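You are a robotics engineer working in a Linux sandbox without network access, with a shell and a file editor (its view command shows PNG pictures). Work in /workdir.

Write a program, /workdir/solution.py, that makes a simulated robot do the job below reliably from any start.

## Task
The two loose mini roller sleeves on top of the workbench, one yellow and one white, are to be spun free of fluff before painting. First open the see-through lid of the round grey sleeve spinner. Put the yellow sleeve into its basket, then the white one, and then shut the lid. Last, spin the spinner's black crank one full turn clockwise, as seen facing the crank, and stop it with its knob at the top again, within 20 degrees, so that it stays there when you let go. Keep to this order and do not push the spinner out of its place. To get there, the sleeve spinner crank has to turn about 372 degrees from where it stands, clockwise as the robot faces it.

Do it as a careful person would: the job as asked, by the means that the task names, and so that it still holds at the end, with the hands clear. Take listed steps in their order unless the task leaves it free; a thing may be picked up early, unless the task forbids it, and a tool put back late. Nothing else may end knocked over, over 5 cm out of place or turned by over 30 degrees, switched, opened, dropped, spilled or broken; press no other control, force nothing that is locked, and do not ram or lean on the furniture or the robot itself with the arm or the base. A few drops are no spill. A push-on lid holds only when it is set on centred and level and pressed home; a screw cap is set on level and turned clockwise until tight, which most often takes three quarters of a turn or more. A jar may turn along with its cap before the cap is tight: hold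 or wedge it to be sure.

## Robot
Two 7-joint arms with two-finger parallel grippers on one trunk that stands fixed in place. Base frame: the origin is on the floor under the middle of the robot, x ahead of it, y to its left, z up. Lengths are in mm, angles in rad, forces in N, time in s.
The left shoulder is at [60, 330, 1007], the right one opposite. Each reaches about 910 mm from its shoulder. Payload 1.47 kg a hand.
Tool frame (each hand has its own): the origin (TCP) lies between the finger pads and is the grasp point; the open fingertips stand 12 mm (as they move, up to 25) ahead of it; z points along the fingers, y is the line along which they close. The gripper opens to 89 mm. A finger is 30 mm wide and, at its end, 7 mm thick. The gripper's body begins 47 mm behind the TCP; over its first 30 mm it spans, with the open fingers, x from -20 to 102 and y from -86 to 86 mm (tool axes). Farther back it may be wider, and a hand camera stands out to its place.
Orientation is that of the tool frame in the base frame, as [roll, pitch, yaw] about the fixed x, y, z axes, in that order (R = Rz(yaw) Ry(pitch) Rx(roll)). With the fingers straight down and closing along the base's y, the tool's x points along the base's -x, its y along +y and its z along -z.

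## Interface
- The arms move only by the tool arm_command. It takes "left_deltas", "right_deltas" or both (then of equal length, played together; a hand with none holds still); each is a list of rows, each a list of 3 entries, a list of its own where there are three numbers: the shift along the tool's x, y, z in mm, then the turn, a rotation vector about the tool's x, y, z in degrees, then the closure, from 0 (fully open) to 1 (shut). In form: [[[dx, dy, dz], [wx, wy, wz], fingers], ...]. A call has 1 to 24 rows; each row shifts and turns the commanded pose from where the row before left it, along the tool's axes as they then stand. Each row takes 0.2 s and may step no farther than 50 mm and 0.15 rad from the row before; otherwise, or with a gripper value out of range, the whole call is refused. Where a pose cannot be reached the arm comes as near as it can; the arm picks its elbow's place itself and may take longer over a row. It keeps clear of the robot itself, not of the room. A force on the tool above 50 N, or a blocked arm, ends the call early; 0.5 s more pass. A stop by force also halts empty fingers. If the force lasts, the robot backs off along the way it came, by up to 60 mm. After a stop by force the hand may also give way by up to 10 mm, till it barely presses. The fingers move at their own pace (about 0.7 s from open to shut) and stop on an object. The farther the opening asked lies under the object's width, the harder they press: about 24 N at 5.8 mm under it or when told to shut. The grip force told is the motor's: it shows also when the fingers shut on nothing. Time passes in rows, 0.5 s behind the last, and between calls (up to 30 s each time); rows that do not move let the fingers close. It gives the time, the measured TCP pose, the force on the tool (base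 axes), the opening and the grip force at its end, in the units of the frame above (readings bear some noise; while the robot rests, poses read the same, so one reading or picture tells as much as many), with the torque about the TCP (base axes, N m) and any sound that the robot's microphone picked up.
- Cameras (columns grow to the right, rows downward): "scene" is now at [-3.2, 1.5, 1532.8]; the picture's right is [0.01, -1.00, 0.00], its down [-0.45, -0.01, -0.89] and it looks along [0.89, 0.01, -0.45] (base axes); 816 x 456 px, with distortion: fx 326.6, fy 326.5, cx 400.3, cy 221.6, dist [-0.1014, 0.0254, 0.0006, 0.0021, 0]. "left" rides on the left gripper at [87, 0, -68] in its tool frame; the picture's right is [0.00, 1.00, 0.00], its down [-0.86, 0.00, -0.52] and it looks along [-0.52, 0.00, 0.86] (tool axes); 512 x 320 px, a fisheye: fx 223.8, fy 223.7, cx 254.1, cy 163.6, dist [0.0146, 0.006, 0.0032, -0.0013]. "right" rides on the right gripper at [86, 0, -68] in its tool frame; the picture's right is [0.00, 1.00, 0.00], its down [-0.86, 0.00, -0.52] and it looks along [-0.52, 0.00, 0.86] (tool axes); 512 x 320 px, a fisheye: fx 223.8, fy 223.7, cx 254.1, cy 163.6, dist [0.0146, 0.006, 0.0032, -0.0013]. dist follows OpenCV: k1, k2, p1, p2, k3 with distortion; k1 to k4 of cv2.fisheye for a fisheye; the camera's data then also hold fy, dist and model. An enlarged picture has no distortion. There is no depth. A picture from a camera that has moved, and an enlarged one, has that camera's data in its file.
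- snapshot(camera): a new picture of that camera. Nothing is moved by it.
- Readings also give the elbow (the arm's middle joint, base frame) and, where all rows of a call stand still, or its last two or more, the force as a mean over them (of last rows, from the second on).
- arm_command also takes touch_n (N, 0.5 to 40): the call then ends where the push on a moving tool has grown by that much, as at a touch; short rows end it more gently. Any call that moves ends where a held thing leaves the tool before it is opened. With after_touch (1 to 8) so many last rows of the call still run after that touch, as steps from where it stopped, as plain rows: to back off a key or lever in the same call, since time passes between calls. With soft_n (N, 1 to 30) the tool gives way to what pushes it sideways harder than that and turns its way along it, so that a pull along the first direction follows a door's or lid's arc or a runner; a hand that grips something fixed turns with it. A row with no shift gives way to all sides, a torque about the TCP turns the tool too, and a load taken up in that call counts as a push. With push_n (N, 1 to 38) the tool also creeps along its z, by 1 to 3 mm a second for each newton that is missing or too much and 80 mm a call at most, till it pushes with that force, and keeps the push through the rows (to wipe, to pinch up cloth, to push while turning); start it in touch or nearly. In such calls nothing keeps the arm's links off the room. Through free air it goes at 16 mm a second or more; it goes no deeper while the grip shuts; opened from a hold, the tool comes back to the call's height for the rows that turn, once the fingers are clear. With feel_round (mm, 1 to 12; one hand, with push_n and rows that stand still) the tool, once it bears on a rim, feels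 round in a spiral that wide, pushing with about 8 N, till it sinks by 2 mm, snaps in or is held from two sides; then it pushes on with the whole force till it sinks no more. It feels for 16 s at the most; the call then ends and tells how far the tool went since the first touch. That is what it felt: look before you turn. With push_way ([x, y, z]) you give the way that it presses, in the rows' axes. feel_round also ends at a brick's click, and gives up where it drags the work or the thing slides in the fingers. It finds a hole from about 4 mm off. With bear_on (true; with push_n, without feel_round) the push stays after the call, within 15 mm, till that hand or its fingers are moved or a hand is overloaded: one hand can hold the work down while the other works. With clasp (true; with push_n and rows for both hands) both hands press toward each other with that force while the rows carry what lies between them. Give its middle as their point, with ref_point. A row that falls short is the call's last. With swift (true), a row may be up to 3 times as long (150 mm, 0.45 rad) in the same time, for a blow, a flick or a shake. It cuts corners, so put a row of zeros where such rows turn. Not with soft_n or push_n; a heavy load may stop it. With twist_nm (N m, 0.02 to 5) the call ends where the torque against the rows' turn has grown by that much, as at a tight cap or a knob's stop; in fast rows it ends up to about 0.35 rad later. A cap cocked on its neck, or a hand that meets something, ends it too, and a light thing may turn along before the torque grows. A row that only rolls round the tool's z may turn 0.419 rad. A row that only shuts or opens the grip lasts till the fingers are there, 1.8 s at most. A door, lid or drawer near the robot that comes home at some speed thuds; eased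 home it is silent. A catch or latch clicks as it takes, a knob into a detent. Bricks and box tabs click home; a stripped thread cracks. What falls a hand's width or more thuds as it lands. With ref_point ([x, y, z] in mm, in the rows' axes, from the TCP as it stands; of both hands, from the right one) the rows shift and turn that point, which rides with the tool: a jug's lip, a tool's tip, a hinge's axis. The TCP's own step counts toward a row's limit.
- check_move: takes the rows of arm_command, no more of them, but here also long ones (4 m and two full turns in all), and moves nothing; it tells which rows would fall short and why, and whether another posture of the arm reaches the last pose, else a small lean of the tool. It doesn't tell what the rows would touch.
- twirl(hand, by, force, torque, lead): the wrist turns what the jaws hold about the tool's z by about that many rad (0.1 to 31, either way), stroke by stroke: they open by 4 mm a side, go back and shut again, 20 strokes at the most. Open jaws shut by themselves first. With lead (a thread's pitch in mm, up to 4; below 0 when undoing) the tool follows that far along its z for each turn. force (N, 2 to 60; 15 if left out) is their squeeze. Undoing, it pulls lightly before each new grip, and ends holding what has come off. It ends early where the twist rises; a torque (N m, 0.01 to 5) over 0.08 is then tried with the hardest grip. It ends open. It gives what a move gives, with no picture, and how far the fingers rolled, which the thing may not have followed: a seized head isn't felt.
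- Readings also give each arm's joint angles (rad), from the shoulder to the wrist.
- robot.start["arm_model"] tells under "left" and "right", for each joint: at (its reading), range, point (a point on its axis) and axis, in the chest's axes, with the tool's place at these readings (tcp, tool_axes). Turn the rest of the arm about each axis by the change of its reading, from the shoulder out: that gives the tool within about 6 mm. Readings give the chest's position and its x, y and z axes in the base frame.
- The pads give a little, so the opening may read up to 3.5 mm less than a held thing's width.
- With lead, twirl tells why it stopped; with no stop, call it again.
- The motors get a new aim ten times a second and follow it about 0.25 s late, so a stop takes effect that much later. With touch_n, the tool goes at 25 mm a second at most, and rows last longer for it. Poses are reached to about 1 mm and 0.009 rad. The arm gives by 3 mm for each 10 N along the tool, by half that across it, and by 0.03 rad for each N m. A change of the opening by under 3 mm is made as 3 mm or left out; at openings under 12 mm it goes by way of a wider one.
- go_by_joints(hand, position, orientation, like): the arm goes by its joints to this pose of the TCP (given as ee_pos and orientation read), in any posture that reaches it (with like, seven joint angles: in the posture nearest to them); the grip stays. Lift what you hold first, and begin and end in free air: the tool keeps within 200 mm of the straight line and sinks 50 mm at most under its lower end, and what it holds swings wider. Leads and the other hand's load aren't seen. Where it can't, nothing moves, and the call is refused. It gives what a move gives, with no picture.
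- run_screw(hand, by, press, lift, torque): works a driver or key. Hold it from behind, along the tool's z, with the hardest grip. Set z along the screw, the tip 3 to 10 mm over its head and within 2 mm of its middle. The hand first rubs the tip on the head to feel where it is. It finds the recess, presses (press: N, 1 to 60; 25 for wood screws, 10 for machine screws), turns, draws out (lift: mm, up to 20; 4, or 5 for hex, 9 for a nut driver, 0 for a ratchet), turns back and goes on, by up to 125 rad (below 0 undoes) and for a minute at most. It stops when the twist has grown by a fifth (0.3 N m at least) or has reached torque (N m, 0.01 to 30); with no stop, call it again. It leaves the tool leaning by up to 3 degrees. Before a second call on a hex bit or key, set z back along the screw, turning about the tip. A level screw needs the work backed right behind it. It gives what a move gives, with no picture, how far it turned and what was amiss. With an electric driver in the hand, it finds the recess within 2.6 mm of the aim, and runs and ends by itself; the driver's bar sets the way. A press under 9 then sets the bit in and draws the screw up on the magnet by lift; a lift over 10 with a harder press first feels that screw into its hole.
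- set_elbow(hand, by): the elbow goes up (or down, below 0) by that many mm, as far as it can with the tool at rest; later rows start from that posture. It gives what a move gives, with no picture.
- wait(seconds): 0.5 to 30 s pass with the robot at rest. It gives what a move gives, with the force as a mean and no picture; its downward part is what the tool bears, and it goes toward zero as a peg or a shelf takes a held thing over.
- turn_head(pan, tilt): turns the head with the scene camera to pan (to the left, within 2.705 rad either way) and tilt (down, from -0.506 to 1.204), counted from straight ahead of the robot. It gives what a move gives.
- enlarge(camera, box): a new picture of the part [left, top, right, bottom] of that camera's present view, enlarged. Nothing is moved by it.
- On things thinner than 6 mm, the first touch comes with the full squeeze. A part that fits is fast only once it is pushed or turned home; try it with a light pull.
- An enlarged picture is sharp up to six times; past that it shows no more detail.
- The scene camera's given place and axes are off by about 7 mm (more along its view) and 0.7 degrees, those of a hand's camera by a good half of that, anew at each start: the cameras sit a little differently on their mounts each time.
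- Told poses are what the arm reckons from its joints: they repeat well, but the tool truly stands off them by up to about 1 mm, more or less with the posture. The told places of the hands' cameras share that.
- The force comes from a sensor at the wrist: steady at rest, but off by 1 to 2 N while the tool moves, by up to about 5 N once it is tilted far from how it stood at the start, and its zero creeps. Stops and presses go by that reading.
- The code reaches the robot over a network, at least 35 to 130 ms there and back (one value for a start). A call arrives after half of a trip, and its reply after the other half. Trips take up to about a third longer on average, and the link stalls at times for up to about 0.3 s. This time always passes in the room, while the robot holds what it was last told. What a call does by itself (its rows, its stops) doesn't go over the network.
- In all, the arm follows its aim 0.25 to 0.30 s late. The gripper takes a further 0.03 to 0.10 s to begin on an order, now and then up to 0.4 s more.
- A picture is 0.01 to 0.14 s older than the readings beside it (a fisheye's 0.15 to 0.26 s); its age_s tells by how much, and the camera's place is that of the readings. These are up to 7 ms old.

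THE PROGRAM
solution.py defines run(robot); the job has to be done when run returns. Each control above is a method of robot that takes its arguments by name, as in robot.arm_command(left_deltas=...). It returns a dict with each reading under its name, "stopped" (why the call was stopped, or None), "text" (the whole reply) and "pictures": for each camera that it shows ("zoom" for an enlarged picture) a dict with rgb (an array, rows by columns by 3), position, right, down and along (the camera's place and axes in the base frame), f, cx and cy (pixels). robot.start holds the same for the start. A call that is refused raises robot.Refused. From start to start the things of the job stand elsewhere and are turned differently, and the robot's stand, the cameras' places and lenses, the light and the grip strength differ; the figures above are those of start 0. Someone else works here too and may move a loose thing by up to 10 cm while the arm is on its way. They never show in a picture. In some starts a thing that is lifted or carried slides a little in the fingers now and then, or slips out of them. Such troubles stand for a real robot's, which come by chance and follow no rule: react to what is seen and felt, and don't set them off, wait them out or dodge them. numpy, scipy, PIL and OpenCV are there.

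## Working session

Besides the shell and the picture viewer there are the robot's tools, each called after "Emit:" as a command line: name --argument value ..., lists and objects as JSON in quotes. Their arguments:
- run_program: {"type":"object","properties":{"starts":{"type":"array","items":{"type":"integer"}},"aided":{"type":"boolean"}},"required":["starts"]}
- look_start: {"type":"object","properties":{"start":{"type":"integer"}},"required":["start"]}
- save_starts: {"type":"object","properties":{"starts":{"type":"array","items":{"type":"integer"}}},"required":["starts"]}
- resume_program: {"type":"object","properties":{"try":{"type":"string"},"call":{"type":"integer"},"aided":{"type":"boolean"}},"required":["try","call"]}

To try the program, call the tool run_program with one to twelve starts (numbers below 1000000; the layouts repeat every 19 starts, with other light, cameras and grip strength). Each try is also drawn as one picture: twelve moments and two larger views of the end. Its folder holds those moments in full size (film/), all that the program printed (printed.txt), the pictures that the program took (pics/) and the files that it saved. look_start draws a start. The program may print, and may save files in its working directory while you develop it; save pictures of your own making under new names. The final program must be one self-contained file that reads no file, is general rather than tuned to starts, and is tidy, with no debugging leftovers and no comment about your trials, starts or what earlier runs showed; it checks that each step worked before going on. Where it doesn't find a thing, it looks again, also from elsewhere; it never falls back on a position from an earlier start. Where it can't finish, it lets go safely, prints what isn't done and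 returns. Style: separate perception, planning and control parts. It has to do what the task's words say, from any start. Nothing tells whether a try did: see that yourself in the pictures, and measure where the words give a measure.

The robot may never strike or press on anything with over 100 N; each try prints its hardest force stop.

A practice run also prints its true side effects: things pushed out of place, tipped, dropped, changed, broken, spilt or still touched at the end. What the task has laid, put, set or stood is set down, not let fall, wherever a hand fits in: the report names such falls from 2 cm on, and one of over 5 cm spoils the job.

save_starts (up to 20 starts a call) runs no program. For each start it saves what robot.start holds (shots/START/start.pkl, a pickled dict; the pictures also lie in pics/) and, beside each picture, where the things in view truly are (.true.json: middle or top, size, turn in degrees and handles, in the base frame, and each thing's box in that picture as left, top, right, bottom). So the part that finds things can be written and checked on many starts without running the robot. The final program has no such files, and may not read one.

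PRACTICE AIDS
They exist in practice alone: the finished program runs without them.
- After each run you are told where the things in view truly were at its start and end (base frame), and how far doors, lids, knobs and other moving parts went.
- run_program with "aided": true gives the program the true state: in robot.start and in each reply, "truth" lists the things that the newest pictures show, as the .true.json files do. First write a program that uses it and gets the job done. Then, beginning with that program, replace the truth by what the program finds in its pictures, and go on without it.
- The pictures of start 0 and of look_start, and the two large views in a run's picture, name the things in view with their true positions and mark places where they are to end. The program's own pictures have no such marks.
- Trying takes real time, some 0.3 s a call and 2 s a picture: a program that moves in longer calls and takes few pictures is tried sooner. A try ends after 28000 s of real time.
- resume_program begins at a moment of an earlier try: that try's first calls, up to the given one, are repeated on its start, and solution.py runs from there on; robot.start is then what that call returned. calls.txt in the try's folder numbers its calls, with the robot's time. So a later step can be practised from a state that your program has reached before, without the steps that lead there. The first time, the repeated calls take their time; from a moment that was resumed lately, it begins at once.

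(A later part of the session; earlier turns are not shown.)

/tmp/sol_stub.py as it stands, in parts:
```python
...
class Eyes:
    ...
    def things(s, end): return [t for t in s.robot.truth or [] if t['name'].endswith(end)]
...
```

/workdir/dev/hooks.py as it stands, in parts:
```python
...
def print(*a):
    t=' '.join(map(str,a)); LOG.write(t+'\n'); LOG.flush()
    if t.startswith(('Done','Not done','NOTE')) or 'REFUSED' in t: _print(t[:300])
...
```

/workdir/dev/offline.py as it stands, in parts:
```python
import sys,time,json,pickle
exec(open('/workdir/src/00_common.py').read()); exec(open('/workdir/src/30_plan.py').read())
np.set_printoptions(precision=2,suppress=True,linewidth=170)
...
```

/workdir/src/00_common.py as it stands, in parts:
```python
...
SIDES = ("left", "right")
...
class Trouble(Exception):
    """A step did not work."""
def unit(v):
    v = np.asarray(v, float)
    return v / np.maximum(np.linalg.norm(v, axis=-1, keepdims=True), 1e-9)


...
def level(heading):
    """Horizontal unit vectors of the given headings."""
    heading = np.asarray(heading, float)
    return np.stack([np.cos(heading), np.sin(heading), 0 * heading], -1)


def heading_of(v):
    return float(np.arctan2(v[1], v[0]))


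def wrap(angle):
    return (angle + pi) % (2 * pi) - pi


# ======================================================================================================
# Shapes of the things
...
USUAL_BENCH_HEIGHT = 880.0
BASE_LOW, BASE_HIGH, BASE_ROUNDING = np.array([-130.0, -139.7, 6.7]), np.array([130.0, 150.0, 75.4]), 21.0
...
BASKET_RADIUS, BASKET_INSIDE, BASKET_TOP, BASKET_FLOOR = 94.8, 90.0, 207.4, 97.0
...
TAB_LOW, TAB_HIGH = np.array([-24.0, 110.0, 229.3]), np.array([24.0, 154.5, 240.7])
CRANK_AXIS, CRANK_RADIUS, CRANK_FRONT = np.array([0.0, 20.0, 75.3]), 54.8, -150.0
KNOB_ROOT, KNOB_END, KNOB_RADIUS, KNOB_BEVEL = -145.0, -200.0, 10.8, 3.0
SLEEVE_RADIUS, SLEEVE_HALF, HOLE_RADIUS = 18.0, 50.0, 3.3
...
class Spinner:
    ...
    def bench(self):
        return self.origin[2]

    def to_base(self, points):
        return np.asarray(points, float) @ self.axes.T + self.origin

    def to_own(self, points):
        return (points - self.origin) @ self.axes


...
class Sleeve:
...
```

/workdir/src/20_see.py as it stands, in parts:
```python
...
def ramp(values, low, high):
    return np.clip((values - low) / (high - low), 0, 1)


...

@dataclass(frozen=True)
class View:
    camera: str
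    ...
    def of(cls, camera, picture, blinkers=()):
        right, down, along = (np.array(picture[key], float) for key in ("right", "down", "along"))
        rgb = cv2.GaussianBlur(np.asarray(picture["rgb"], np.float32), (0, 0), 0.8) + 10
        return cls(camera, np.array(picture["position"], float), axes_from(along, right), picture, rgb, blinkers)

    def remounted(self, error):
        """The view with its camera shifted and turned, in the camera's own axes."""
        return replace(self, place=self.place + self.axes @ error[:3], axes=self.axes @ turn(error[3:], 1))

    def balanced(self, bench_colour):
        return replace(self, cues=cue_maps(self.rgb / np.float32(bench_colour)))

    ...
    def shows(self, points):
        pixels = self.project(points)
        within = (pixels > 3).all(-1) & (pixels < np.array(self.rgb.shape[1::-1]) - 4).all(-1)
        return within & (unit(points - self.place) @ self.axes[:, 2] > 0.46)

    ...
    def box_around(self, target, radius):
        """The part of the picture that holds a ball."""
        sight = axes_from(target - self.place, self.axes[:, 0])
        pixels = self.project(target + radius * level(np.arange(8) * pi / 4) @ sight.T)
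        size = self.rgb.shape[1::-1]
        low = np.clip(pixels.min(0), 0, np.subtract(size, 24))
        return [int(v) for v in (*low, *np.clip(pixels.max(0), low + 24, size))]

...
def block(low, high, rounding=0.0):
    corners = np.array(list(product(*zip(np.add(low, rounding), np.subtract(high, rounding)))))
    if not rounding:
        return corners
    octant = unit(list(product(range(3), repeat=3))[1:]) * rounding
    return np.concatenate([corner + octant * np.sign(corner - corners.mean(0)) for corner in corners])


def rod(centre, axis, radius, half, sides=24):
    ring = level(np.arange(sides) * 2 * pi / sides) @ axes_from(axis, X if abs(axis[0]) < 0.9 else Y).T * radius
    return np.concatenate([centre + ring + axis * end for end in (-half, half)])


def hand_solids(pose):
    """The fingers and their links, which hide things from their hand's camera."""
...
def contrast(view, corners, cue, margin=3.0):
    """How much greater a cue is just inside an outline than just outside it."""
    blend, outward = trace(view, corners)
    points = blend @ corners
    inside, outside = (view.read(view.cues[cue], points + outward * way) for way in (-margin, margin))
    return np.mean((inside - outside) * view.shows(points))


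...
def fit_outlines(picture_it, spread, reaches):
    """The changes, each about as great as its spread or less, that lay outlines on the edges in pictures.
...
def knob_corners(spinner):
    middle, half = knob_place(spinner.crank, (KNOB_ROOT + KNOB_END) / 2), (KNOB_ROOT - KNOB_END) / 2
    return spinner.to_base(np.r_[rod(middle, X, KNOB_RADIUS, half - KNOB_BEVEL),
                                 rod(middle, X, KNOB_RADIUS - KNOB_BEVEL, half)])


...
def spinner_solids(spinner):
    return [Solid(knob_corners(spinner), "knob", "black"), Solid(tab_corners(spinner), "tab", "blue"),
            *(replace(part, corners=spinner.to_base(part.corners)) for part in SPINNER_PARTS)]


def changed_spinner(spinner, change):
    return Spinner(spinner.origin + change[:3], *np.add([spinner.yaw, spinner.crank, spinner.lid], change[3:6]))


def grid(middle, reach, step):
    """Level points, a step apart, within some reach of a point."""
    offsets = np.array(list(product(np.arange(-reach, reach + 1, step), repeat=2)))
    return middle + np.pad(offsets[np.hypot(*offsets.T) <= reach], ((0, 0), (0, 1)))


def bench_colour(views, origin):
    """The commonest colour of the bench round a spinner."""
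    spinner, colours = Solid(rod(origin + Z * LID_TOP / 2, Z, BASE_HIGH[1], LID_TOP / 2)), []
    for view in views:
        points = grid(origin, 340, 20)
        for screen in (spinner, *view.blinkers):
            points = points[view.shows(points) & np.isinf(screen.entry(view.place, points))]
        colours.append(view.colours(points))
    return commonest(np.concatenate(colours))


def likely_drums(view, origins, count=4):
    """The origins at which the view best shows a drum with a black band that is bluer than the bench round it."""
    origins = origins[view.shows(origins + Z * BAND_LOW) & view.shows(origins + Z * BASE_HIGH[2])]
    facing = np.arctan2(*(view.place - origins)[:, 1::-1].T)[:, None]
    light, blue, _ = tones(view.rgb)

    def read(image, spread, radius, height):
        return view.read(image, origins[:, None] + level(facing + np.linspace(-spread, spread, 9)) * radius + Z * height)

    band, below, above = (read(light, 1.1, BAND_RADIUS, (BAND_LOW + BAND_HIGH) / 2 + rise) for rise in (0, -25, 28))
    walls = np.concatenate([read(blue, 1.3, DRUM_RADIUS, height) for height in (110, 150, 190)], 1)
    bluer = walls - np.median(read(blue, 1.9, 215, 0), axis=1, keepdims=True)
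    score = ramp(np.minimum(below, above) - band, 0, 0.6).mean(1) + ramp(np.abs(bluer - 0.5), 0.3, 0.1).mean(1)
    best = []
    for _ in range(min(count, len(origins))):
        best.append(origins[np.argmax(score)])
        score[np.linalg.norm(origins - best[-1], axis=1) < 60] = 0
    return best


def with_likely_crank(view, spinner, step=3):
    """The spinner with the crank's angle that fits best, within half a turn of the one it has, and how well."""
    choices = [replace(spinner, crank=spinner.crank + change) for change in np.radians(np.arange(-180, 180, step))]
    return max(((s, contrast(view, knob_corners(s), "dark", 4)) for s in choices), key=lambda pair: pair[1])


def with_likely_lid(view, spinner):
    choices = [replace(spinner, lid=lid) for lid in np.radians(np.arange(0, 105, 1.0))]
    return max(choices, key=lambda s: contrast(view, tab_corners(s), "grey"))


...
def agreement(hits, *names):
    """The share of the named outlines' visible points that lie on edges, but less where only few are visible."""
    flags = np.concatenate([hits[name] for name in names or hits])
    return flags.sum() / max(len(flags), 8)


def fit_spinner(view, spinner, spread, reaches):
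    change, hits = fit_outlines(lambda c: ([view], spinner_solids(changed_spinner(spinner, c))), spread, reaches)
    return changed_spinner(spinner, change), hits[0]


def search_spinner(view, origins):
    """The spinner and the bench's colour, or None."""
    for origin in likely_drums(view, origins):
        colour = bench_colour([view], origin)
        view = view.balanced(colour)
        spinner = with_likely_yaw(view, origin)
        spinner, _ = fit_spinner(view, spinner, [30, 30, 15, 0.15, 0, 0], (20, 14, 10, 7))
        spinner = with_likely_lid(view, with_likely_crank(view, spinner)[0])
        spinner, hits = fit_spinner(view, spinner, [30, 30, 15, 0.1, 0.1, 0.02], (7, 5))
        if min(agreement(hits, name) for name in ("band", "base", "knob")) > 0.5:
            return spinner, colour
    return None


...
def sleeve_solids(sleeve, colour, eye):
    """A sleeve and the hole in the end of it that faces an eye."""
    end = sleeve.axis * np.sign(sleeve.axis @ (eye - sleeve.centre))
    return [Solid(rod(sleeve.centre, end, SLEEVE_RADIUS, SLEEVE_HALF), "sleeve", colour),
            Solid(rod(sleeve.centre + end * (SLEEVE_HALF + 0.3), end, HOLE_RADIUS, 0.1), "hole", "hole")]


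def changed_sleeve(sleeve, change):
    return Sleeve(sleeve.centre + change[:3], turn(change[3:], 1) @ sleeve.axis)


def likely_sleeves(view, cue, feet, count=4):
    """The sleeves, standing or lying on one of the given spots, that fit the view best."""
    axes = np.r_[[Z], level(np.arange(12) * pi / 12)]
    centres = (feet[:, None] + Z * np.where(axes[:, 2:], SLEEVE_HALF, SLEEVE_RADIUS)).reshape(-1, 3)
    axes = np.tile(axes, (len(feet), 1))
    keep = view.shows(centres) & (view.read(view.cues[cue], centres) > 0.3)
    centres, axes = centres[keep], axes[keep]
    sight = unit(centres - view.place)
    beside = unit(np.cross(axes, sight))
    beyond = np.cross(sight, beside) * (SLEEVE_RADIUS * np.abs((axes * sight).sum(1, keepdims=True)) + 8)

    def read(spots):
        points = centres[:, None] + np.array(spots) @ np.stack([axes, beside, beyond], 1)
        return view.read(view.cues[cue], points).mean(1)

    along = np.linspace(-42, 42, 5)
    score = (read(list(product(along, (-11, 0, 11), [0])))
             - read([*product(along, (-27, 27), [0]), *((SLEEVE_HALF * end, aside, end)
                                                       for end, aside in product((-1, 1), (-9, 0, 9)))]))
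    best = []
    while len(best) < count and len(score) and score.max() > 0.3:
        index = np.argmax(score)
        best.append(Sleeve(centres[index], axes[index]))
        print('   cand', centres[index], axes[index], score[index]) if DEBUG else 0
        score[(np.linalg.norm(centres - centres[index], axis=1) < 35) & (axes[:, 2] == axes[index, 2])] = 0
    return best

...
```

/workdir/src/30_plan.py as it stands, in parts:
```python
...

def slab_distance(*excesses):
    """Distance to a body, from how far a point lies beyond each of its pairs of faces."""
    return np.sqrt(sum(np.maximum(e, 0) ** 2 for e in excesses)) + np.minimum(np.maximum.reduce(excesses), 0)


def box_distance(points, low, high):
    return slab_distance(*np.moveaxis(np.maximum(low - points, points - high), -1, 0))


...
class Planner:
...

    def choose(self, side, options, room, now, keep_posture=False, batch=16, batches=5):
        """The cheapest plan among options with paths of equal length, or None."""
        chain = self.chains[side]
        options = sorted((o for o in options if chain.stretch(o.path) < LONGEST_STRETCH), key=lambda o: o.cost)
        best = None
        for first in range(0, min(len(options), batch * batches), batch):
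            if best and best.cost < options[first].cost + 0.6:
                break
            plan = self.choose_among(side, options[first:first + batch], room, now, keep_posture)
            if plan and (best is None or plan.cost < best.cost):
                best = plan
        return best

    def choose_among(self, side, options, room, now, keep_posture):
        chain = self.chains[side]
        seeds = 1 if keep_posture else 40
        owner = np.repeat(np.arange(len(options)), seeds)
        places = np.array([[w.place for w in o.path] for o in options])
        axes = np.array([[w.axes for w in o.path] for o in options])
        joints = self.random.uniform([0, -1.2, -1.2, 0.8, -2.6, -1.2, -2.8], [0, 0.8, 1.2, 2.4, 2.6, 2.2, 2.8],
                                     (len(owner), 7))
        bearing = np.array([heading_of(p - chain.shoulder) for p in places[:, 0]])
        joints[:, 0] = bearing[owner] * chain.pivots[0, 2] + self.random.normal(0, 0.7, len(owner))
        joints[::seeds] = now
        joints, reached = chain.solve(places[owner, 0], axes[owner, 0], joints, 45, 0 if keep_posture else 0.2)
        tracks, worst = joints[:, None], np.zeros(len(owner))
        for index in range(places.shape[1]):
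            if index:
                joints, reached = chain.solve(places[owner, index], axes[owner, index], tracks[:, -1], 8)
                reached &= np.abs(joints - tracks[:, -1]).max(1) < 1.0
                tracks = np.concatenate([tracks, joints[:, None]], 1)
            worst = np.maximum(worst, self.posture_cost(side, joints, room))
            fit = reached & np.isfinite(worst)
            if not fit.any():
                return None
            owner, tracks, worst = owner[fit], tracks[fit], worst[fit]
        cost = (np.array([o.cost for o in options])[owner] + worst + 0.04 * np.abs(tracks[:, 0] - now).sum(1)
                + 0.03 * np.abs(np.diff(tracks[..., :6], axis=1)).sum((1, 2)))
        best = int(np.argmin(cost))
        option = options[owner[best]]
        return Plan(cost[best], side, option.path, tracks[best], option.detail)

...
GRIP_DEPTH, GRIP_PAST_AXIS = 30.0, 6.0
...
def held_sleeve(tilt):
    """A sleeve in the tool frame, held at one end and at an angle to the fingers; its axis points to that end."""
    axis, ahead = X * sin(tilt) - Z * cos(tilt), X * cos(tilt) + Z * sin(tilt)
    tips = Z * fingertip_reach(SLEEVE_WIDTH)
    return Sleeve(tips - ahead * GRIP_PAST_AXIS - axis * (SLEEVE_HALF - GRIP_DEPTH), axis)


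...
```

```bash
cd /workdir && python3 - <<'E'
p='/workdir/src/20_see.py'; s=open(p).read()
s=s[:s.index('def likely_sleeves')]+'''def likely_sleeves(view, cue, feet, axes, count=3):
    """The sleeves that fit a view from afar best, among those that rest on one of the feet with one of the axes."""
    centres = (feet[:, None] + Z * np.where(axes[:, 2:], SLEEVE_HALF, SLEEVE_RADIUS)).reshape(-1, 3)
    axes = np.tile(axes, (len(feet), 1))
    keep = view.shows(centres) & (view.read(view.cues[cue], centres) > 0.3)
    centres, axes = centres[keep], axes[keep]
    sight = unit(centres - view.place)
    beside = unit(np.cross(axes, sight))
    beyond = np.cross(sight, beside) * (SLEEVE_RADIUS * np.abs((axes * sight).sum(1, keepdims=True)) + 8)

    def read(spots):
        points = centres[:, None] + np.array(list(spots)) @ np.stack([axes, beside, beyond], 1)
        return view.read(view.cues[cue], points).mean(1)

    along = np.linspace(-42, 42, 5)
    past_ends = [(SLEEVE_HALF * end, aside, end) for end, aside in product((-1, 1), (-9, 0, 9))]
    score = read(product(along, (-11, 0, 11), [0])) - read([*product(along, (-27, 27), [0]), *past_ends])
    return [Sleeve(centres[index], axes[index]) for index in peaks(score, centres, 35, count) if score[index] > 0.2]


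def fit_sleeve(view, cue, sleeve, screens):
    """The sleeve, at rest on what bears it, as it fits a close view best, and how well; below 1 it is none."""
    def picture_it(change):
        return [view], sleeve_solids(changed_sleeve(sleeve, change), cue, view.place) + screens

    change, (hits,) = fit_outlines(picture_it, [20, 20, 0, 0, 0, 0 if sleeve.upright else 0.3], (12, 8, 5, 4, 3))
    sleeve = changed_sleeve(sleeve, change)
    corners = rod(sleeve.centre, sleeve.axis, SLEEVE_RADIUS, SLEEVE_HALF)
    if DEBUG: print('   FIT', view.camera, cue, sleeve.centre, sleeve.axis, *(round(float(v), 2) for v in (agreement(hits, "sleeve"), agreement(hits, "hole"), contrast(view, corners, cue, 4))))
    if sleeve.upright and agreement(hits, "hole") > 0.7:
        return sleeve, 0.55 + agreement(hits, "sleeve")
    return sleeve, min(agreement(hits, "sleeve") / 0.8, contrast(view, corners, cue, 4) / 0.65)

DEBUG = False

# ======================================================================================================
# Perception: the robot's eyes
# ======================================================================================================

CAMERAS = ("scene", *SIDES)
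MOUNT_SPREAD = np.array([[4, 4, 8, 0.007, 0.007, 0.005], *[[3.5, 3.5, 4.5, 0.007, 0.007, 0.005]] * 2])
HEAD_POSES = [(pan, tilt) for tilt in (0.55, 0.85) for pan in (0.0, 0.7, -0.7, 1.4, -1.4)]
UPRIGHT, LYING = np.array([Z]), level(np.arange(12) * pi / 12)


def bench_spots(spinner):
    spots = grid(spinner.origin, 800, 6)
    return spots[box_distance(spinner.to_own(spots) + Z * 40, BASE_LOW, BASE_HIGH) > 8]


class Eyes:
    """Takes pictures and finds the things in them. It learns how each camera sits and how it renders the bench."""

    def __init__(self, robot):
        self.robot = robot
        self.mounts = dict.fromkeys(CAMERAS, np.zeros(6))
        self.bench_colours = dict.fromkeys(CAMERAS, np.full(3, 200.0))
        self.overview = None

    def corrected(self, view):
        return view.remounted(self.mounts[view.camera]).balanced(self.bench_colours[view.camera])

    def look(self, arm=None):
        """The view of an arm's camera, or of the scene camera."""
        camera = arm.side if arm else "scene"
        self.robot.wait(seconds=0.5)
        picture = self.robot.snapshot(camera=camera)["pictures"][camera]
        return self.corrected(View.of(camera, picture, hand_solids(arm.pose) if arm else ()))

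    def enlarge(self, view, target, radius):
        picture = self.robot.enlarge(camera=view.camera, box=view.box_around(target, radius))["pictures"]["zoom"]
        return self.corrected(View.of(view.camera, picture, view.blinkers))

    def close_view(self, spinner, arm=None):
        return self.enlarge(self.look(arm), spinner.origin + Z * 110, 230)

    def find_spinner(self, bench=USUAL_BENCH_HEIGHT):
        """Searches the bench with the scene camera, and turns the head if need be."""
        for pose in (None, *HEAD_POSES):
            if pose:
                self.robot.turn_head(pan=pose[0], tilt=pose[1])
            view = self.look()
            found = search_spinner(view, grid(Z * bench, 1200, 8))
            if found:
                spinner, self.bench_colours["scene"] = found
                self.overview = view.balanced(self.bench_colours["scene"])
                if view.shows(spinner.to_base(block([-210, -200, 0], [130, 160, 520]))).all():
                    return spinner
                self.face(spinner.origin + Z * 150)
                self.overview = self.look()
                return spinner
        raise Trouble("the spinner is nowhere to be seen")

    def face(self, target):
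        way = target - self.overview.place
        self.robot.turn_head(pan=heading_of(way), tilt=float(np.clip(-np.arcsin(unit(way)[2]), 0, 1.1)))

    def calibrate(self, views, spinner):
        """Fits the spinner and the cameras' mounts to views from several sides."""
        for camera in {view.camera for view in views}:
            self.bench_colours[camera] = bench_colour([v for v in views if v.camera == camera], spinner.origin)
        views = [view.balanced(self.bench_colours[view.camera]) for view in views]

        def mounts(change):
            return dict(zip(CAMERAS, change[6:].reshape(-1, 6)))

        def picture_it(change):
            return ([view.remounted(mounts(change)[view.camera]) for view in views],
                    spinner_solids(changed_spinner(spinner, change)))

        spread = np.r_[30, 30, 30, 0.1, 0.2, 0.02, MOUNT_SPREAD.ravel()]
        change, hits = fit_outlines(picture_it, spread, (24, 18, 12, 8, 5, 3, 3))
        if min(map(agreement, hits)) < 0.7:
            raise Trouble("the views of the spinner do not agree")
        self.mounts = {camera: self.mounts[camera] + error for camera, error in mounts(change).items()}
        return changed_spinner(spinner, change)

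    def track_spinner(self, known):
        """The spinner as the scene camera shows it now; the crank's angle is taken nearest to the known one."""
        found = self.find_spinner(known.bench)
        view = self.enlarge(self.overview, found.origin + Z * 230, 340)
        found = replace(found, origin=np.r_[found.origin[:2], known.bench])
        found = with_likely_lid(view, with_likely_crank(view, found))
        found, _ = fit_spinner(view, found, [5, 5, 0, 0.03, 0.15, 0.03], (7, 4, 3))
        found = replace(found, crank=known.crank + wrap(found.crank - known.crank))
        return found if stands_apart(found, known, 4) else replace(known, crank=found.crank, lid=found.lid)

    def spinner_in_place(self, arm, known):
        found, hits = fit_spinner(self.look(arm), known, [8, 8, 0, 0.04, 0.1, 0.02], (12, 8, 5, 3))
        if DEBUG: print('   INPLACE', found.origin - known.origin, round(float(agreement(hits)), 2))
        return agreement(hits) > 0.55 and not stands_apart(found, known, 8)

    def best_sleeve(self, view, cue, guesses, screens):
        """Looks closely at each guess, and gives the one that is surest to be a sleeve, or None."""
        best = (None, 1.0)
        for guess in guesses:
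            fit = fit_sleeve(self.enlarge(view, guess.centre, 85), cue, guess, screens)
            best = max(best, fit, key=lambda pair: pair[1])
            if best[1] > 1.3:
                break
        return best[0]

    def standing_sleeve(self, colour, spinner):
        """A sleeve that stands on the bench in the last overview, or None."""
        guesses = likely_sleeves(self.overview, colour, bench_spots(spinner), UPRIGHT)
        return self.best_sleeve(self.overview, colour, guesses, screens_of(spinner))

    def places_to_search(self, colour, spinner):
        """Where the last overview shows something like a lying sleeve."""
        return [guess.centre for guess in likely_sleeves(self.overview, colour, bench_spots(spinner), LYING)]

    def sleeve_on_bench(self, arm, colour, spinner):
        view, spots = self.look(arm), bench_spots(spinner)
        spots = spots[np.linalg.norm(spots - view.place, axis=1) < 600]
        guesses = [guess for axes in (UPRIGHT, LYING) for guess in likely_sleeves(view, colour, spots, axes, 2)]
        return self.best_sleeve(view, colour, guesses, screens_of(spinner))

    def sleeve_in_basket(self, arm, colour, spinner):
        floor = spinner.origin + Z * BASKET_FLOOR
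        view = self.enlarge(self.look(arm), floor + Z * SLEEVE_HALF, 120)
        if colour == "white":
            view = with_brighter_white(view, grid(floor, 60, 10))
        spots = grid(floor, BASKET_INSIDE - 12, 4)
        fits = [fit_sleeve(view, colour, guess, []) for axes in (UPRIGHT, LYING)
                for guess in likely_sleeves(view, colour, spots, axes)]
        return max([(None, 1.0), *fits], key=lambda pair: pair[1])[0]

    def sleeve_ahead(self, arm, colour, expected, spinner):
        """A sleeve that is about where it is expected, seen from close by, or None."""
        view = self.enlarge(self.look(arm), expected.centre, 80)
        sleeve, merit = fit_sleeve(view, colour, expected, screens_of(spinner))
        return sleeve if merit > 0.85 and np.linalg.norm(sleeve.centre - expected.centre) < 14 else None

    def bare_spots(self, spots):
        """The spots round which the last overview shows nothing but the bench."""
        patches = spots[:, None] + grid(np.zeros(3), 60, 10)
        bare = self.overview.read(self.overview.cues["wood"], patches) * self.overview.shows(patches)
        return spots[bare.mean(1) > 0.8]
'''
s=s.replace('''def changed_sleeve(sleeve, change):''','''def with_brighter_white(view, floor):
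    """The view in which only what is brighter than a white floor counts as white."""
    usual = np.median(view.read(view.cues["pale"], floor))
    return replace(view, cues={**view.cues, "white": view.cues["white"] * ramp(view.cues["pale"], usual, 1.5 * usual)})


def changed_sleeve(sleeve, change):''')
s=s.replace('''    best = []
    for _ in range(min(count, len(origins))):
        best.append(origins[np.argmax(score)])
        score[np.linalg.norm(origins - best[-1], axis=1) < 60] = 0
    return best
''','''    return origins[peaks(score, origins, 60, count)]
''')
s=s.replace('''def bench_colour(views, origin):''','''def peaks(score, places, apart, count):
    """The indices of the highest scores at places that lie apart."""
    order, best = np.argsort(-score), []
    while len(order) and len(best) < count:
        best.append(order[0])
        order = order[np.linalg.norm(places[order] - places[order[0]], axis=1) > apart]
    return best


def bench_colour(views, origin):''')
s=s.replace('''def with_likely_crank(view, spinner, step=3):
    """The spinner with the crank's angle that fits best, within half a turn of the one it has, and how well."""
    choices = [replace(spinner, crank=spinner.crank + change) for change in np.radians(np.arange(-180, 180, step))]
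    return max(((s, contrast(view, knob_corners(s), "dark", 4)) for s in choices), key=lambda pair: pair[1])
''','''def with_likely_crank(view, spinner):
    choices = [replace(spinner, crank=crank) for crank in np.radians(np.arange(-180, 180, 3))]
    return max(choices, key=lambda s: contrast(view, knob_corners(s), "dark", 4))
''')
s=s.replace("with_likely_crank(view, spinner)[0])","with_likely_crank(view, spinner))")
s=s.replace('''def changed_spinner(spinner, change):''','''def screens_of(spinner):
    """The spinner's solids, where they only hide other things."""
    return [replace(solid, cue=None) for solid in spinner_solids(spinner)]


def stands_apart(a, b, distance):
    return np.linalg.norm(a.origin - b.origin) > distance or abs(wrap(a.yaw - b.yaw) * KNOB_END) > distance


def changed_spinner(spinner, change):''')
open(p,'w').write(s)

# move distance helpers to the common part
p='/workdir/src/30_plan.py'; s=open(p).read()
a=s.index('def slab_distance'); b=s.index('@dataclass(frozen=True)\nclass Room'); helpers=s[a:b]; s=s[:a]+s[b:]
s=s.replace('''    def choose(self, side, options, room, now, keep_posture=False, batch=16, batches=5):''','''    def choose(self, side, options, room, now, batch=16):''')
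s=s.replace('''        for first in range(0, min(len(options), batch * batches), batch):
            if best and best.cost < options[first].cost + 0.6:
                break
            plan = self.choose_among(side, options[first:first + batch], room, now, keep_posture)''','''        for first in range(0, len(options), batch):
            if best and best.cost < options[first].cost + 0.6 + 0.01 * first:
                break
            plan = self.choose_among(side, options[first:first + batch], room, now)''')
s=s.replace('''    def choose_among(self, side, options, room, now, keep_posture):
        chain = self.chains[side]
        seeds = 1 if keep_posture else 40
''','''    def choose_among(self, side, options, room, now, seeds=40):
        chain = self.chains[side]
''')
s=s.replace("45, 0 if keep_posture else 0.2)","45, shy=0.2)")
s=s.replace('''    return Sleeve(tips - ahead * GRIP_PAST_AXIS - axis''','''    return Sleeve(tips - ahead * GRIP_PAST_AXIS * np.sign(tilt) - axis''')
open(p,'w').write(s)
p='/workdir/src/00_common.py'; s=open(p).read()
s=s.replace('''    return (angle + pi) % (2 * pi) - pi


''','''    return (angle + pi) % (2 * pi) - pi


'''+helpers)
s=s.replace("54.8, -150.0","54.8, -146.0")
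open(p,'w').write(s)
E
grep -n "keep_posture\|batches" src/*.py dev/*.py; cat dev/why.py dev/offline.py
```

```text
exec(open('/workdir/dev/offline.py').read().split("if __name__")[0])
def why(P,side,path,room,n=400):
    ch=P.chains[side]; rng=np.random.default_rng(1)
    for i,w in enumerate(path):
        q=rng.uniform(ch.low,ch.high,(n,7))*0.8
        q,ok=ch.solve(w.place[None],w.axes[None],q,60,0.2); q=q[ok]
        if not len(q): print(i,'unreach',ch.stretch([w]).round()); continue
        b=ch.balls(q); m=np.minimum(q-ch.low,ch.high-q).min(1); g=(room.distance(b)-ch.ball_radii).min(1); bg=P.body_gap(side,q); c=P.posture_cost(side,q,room)
        k=np.argmin(c) if np.isfinite(c).any() else np.argmax(np.minimum(np.minimum(g,bg),m*100))
        print(i,'n',len(q),'fit',np.isfinite(c).sum(),'best',q[k],'m %.2f g %.0f bg %.0f c %.2f'%(m[k],g[k],bg[k],c[k]),'elbow',b[k,0].round())
def setup(s):
    st=pickle.load(open(f'/workdir/shots/{s}/start.pkl','rb')); P=Planner(st); sp,sl=truth(s); return P,sp,sl
import sys,time,json,pickle
exec(open('/workdir/src/00_common.py').read()); exec(open('/workdir/src/30_plan.py').read())
np.set_printoptions(precision=2,suppress=True,linewidth=170)
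def truth(s):
    T=json.load(open(f'/workdir/shots/{s}/pics/000_scene.true.json'))['things']
    c=[t for t in T if t['name'].endswith('crank')][0]; yaw=heading_of(c['axis'])
    o=np.array(c['pivot'])-turn(Z,yaw)@[-130,20,75]
    return Spinner(o,yaw,radians(-12)),[Sleeve(np.array(t['centre']),Z) for t in T if t['name'].endswith('sleeve')]
if __name__=='__main__':
  for s in map(int,sys.argv[1:]):
    st=pickle.load(open(f'/workdir/shots/{s}/start.pkl','rb')); P=Planner(st); sp,sl=truth(s); room=Room(sp,tuple(sl)); print('==',s,sp.origin)
    for side in SIDES:
        ch=P.chains[side]; now=PARKED
        t=time.time(); p=P.choose(side,lid_options(room,LID_OPEN),replace(room,with_lid=False),now)
        print(side,'lid',p and (round(p.cost,2),np.degrees(p.detail).round(),p.joints[0],p.joints[-1]),round(time.time()-t,1))
        for b,e in ((-12,360),(-12,180),(180,360)):
            t=time.time(); p=P.choose(side,crank_options(Room(sp),radians(b),radians(e)),Room(sp),now)
            print(side,'crank',b,e,p and (round(p.cost,2),np.degrees(p.detail).round(),p.joints[0],p.joints[-1]),round(time.time()-t,1))
```

```bash
cd /workdir && wc -l src/*.py && cat src/00_common.py
```

```text
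  152 src/00_common.py
  573 src/20_see.py
  578 src/30_plan.py
   95 src/40_control.py
  282 src/50_job.py
 1680 total
"""Loads two roller sleeves into a hand-cranked spinner, shuts it and turns its crank once.

Parts: shapes of the things, perception, planning, control, and the job that ties them together.
Lengths are in mm and angles in rad; places are in the robot's base frame unless said otherwise.
"""
from collections import Counter, namedtuple
from dataclasses import dataclass, replace
from functools import cached_property
from itertools import product
from math import ceil, cos, pi, radians, sin

import cv2
import numpy as np
from scipy.ndimage import map_coordinates
from scipy.spatial import ConvexHull
from scipy.spatial.transform import Rotation

SIDES = ("left", "right")
COLOURS = ("yellow", "white")
X, Y, Z = np.eye(3)


class Trouble(Exception):
    """A step did not work."""


def unit(v):
    v = np.asarray(v, float)
    return v / np.maximum(np.linalg.norm(v, axis=-1, keepdims=True), 1e-9)


def turn(axis, angle):
    return Rotation.from_rotvec(np.asarray(axis, float) * angle).as_matrix()


def turn_between(a, b):
    """The rotation vector, in the axes a, that takes them to the axes b."""
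    return Rotation.from_matrix(a.T @ b).as_rotvec()


def axes_from(z, x):
    """Axes with the given z and with their x as near to the given one as can be."""
    z = unit(z)
    x = unit(x - z * (z @ x))
    return np.column_stack([x, np.cross(z, x), z])


def level(heading):
    """Horizontal unit vectors of the given headings."""
    heading = np.asarray(heading, float)
    return np.stack([np.cos(heading), np.sin(heading), 0 * heading], -1)


def heading_of(v):
    return float(np.arctan2(v[1], v[0]))


def wrap(angle):
    return (angle + pi) % (2 * pi) - pi


def slab_distance(*excesses):
    """Distance to a body, from how far a point lies beyond each of its pairs of faces."""
    return np.sqrt(sum(np.maximum(e, 0) ** 2 for e in excesses)) + np.minimum(np.maximum.reduce(excesses), 0)


def box_distance(points, low, high):
    return slab_distance(*np.moveaxis(np.maximum(low - points, points - high), -1, 0))


def rod_distance(points, centre, axis, radius, half):
    offset = points - centre
    along = offset @ axis
    across = np.sqrt(np.maximum(np.einsum("...k,...k", offset, offset) - along ** 2, 0))
    return slab_distance(across - radius, np.abs(along) - half)


# ======================================================================================================
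# Shapes of the things
# ======================================================================================================
# The spinner's own frame lies on the bench under the basket's axis. Seen facing the crank, its x points
# away and its y to the left. The crank's angle counts clockwise from the top.

USUAL_BENCH_HEIGHT = 880.0
BASE_LOW, BASE_HIGH, BASE_ROUNDING = np.array([-130.0, -139.7, 6.7]), np.array([130.0, 150.0, 75.4]), 21.0
DRUM_RADIUS, DRUM_INSIDE, DRUM_TOP = 117.0, 112.0, 228.0
BAND_RADIUS, BAND_LOW, BAND_HIGH = 123.6, 207.8, 220.1
BASKET_RADIUS, BASKET_INSIDE, BASKET_TOP, BASKET_FLOOR = 94.8, 90.0, 207.4, 97.0
RIB_INSIDE, RIB_TOP = 68.0, 190.0
HINGE = np.array([0.0, -130.0, 235.0])
HINGE_LOW, HINGE_HIGH = np.array([-39.4, -139.6, 191.0]), np.array([39.4, -120.0, 227.3])
LID_RADIUS, LID_TOP, LID_OPEN = 121.0, 236.0, radians(97)
TAB_LOW, TAB_HIGH = np.array([-24.0, 110.0, 229.3]), np.array([24.0, 154.5, 240.7])
CRANK_AXIS, CRANK_RADIUS, CRANK_FRONT = np.array([0.0, 20.0, 75.3]), 54.8, -146.0
KNOB_ROOT, KNOB_END, KNOB_RADIUS, KNOB_BEVEL = -145.0, -200.0, 10.8, 3.0
SLEEVE_RADIUS, SLEEVE_HALF, HOLE_RADIUS = 18.0, 50.0, 3.3

FULL_OPENING = 88.8
FINGER_HALF_WIDTH = 15.0
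CAMERA_PLACE, CAMERA_PITCH = np.array([87.0, 0.0, -68.0]), radians(31.2)


def fingertip_reach(opening):
    """How far the fingertips stand ahead of the TCP at an opening."""
    return np.interp(opening, [20, 36, 50, 60, 70, 80, 89], [24.5, 24.0, 22.5, 20.5, 18.2, 15.2, 12.0])


def knob_place(crank, x):
    """The point of the knob's axis at the given x, in the spinner's frame."""
    return CRANK_AXIS + np.array([x, -CRANK_RADIUS * sin(crank), CRANK_RADIUS * cos(crank)])


def swing_with_lid(points, lid):
    """Points of the shut lid, in the spinner's frame, once it has opened by an angle."""
    return (points - HINGE) @ turn(X, lid).T + HINGE


@dataclass(frozen=True)
class Spinner:
    origin: np.ndarray
    yaw: float
    crank: float = 0.0
    lid: float = 0.0

    @property
    def axes(self):
        return turn(Z, self.yaw)

    @property
    def bench(self):
        return self.origin[2]

    def to_base(self, points):
        return np.asarray(points, float) @ self.axes.T + self.origin

    def to_own(self, points):
        return (points - self.origin) @ self.axes


@dataclass(frozen=True)
class Sleeve:
    centre: np.ndarray
    axis: np.ndarray

    @property
    def upright(self):
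        return abs(self.axis[2]) > 0.9


Waypoint = namedtuple("Waypoint", "place axes opening")
```

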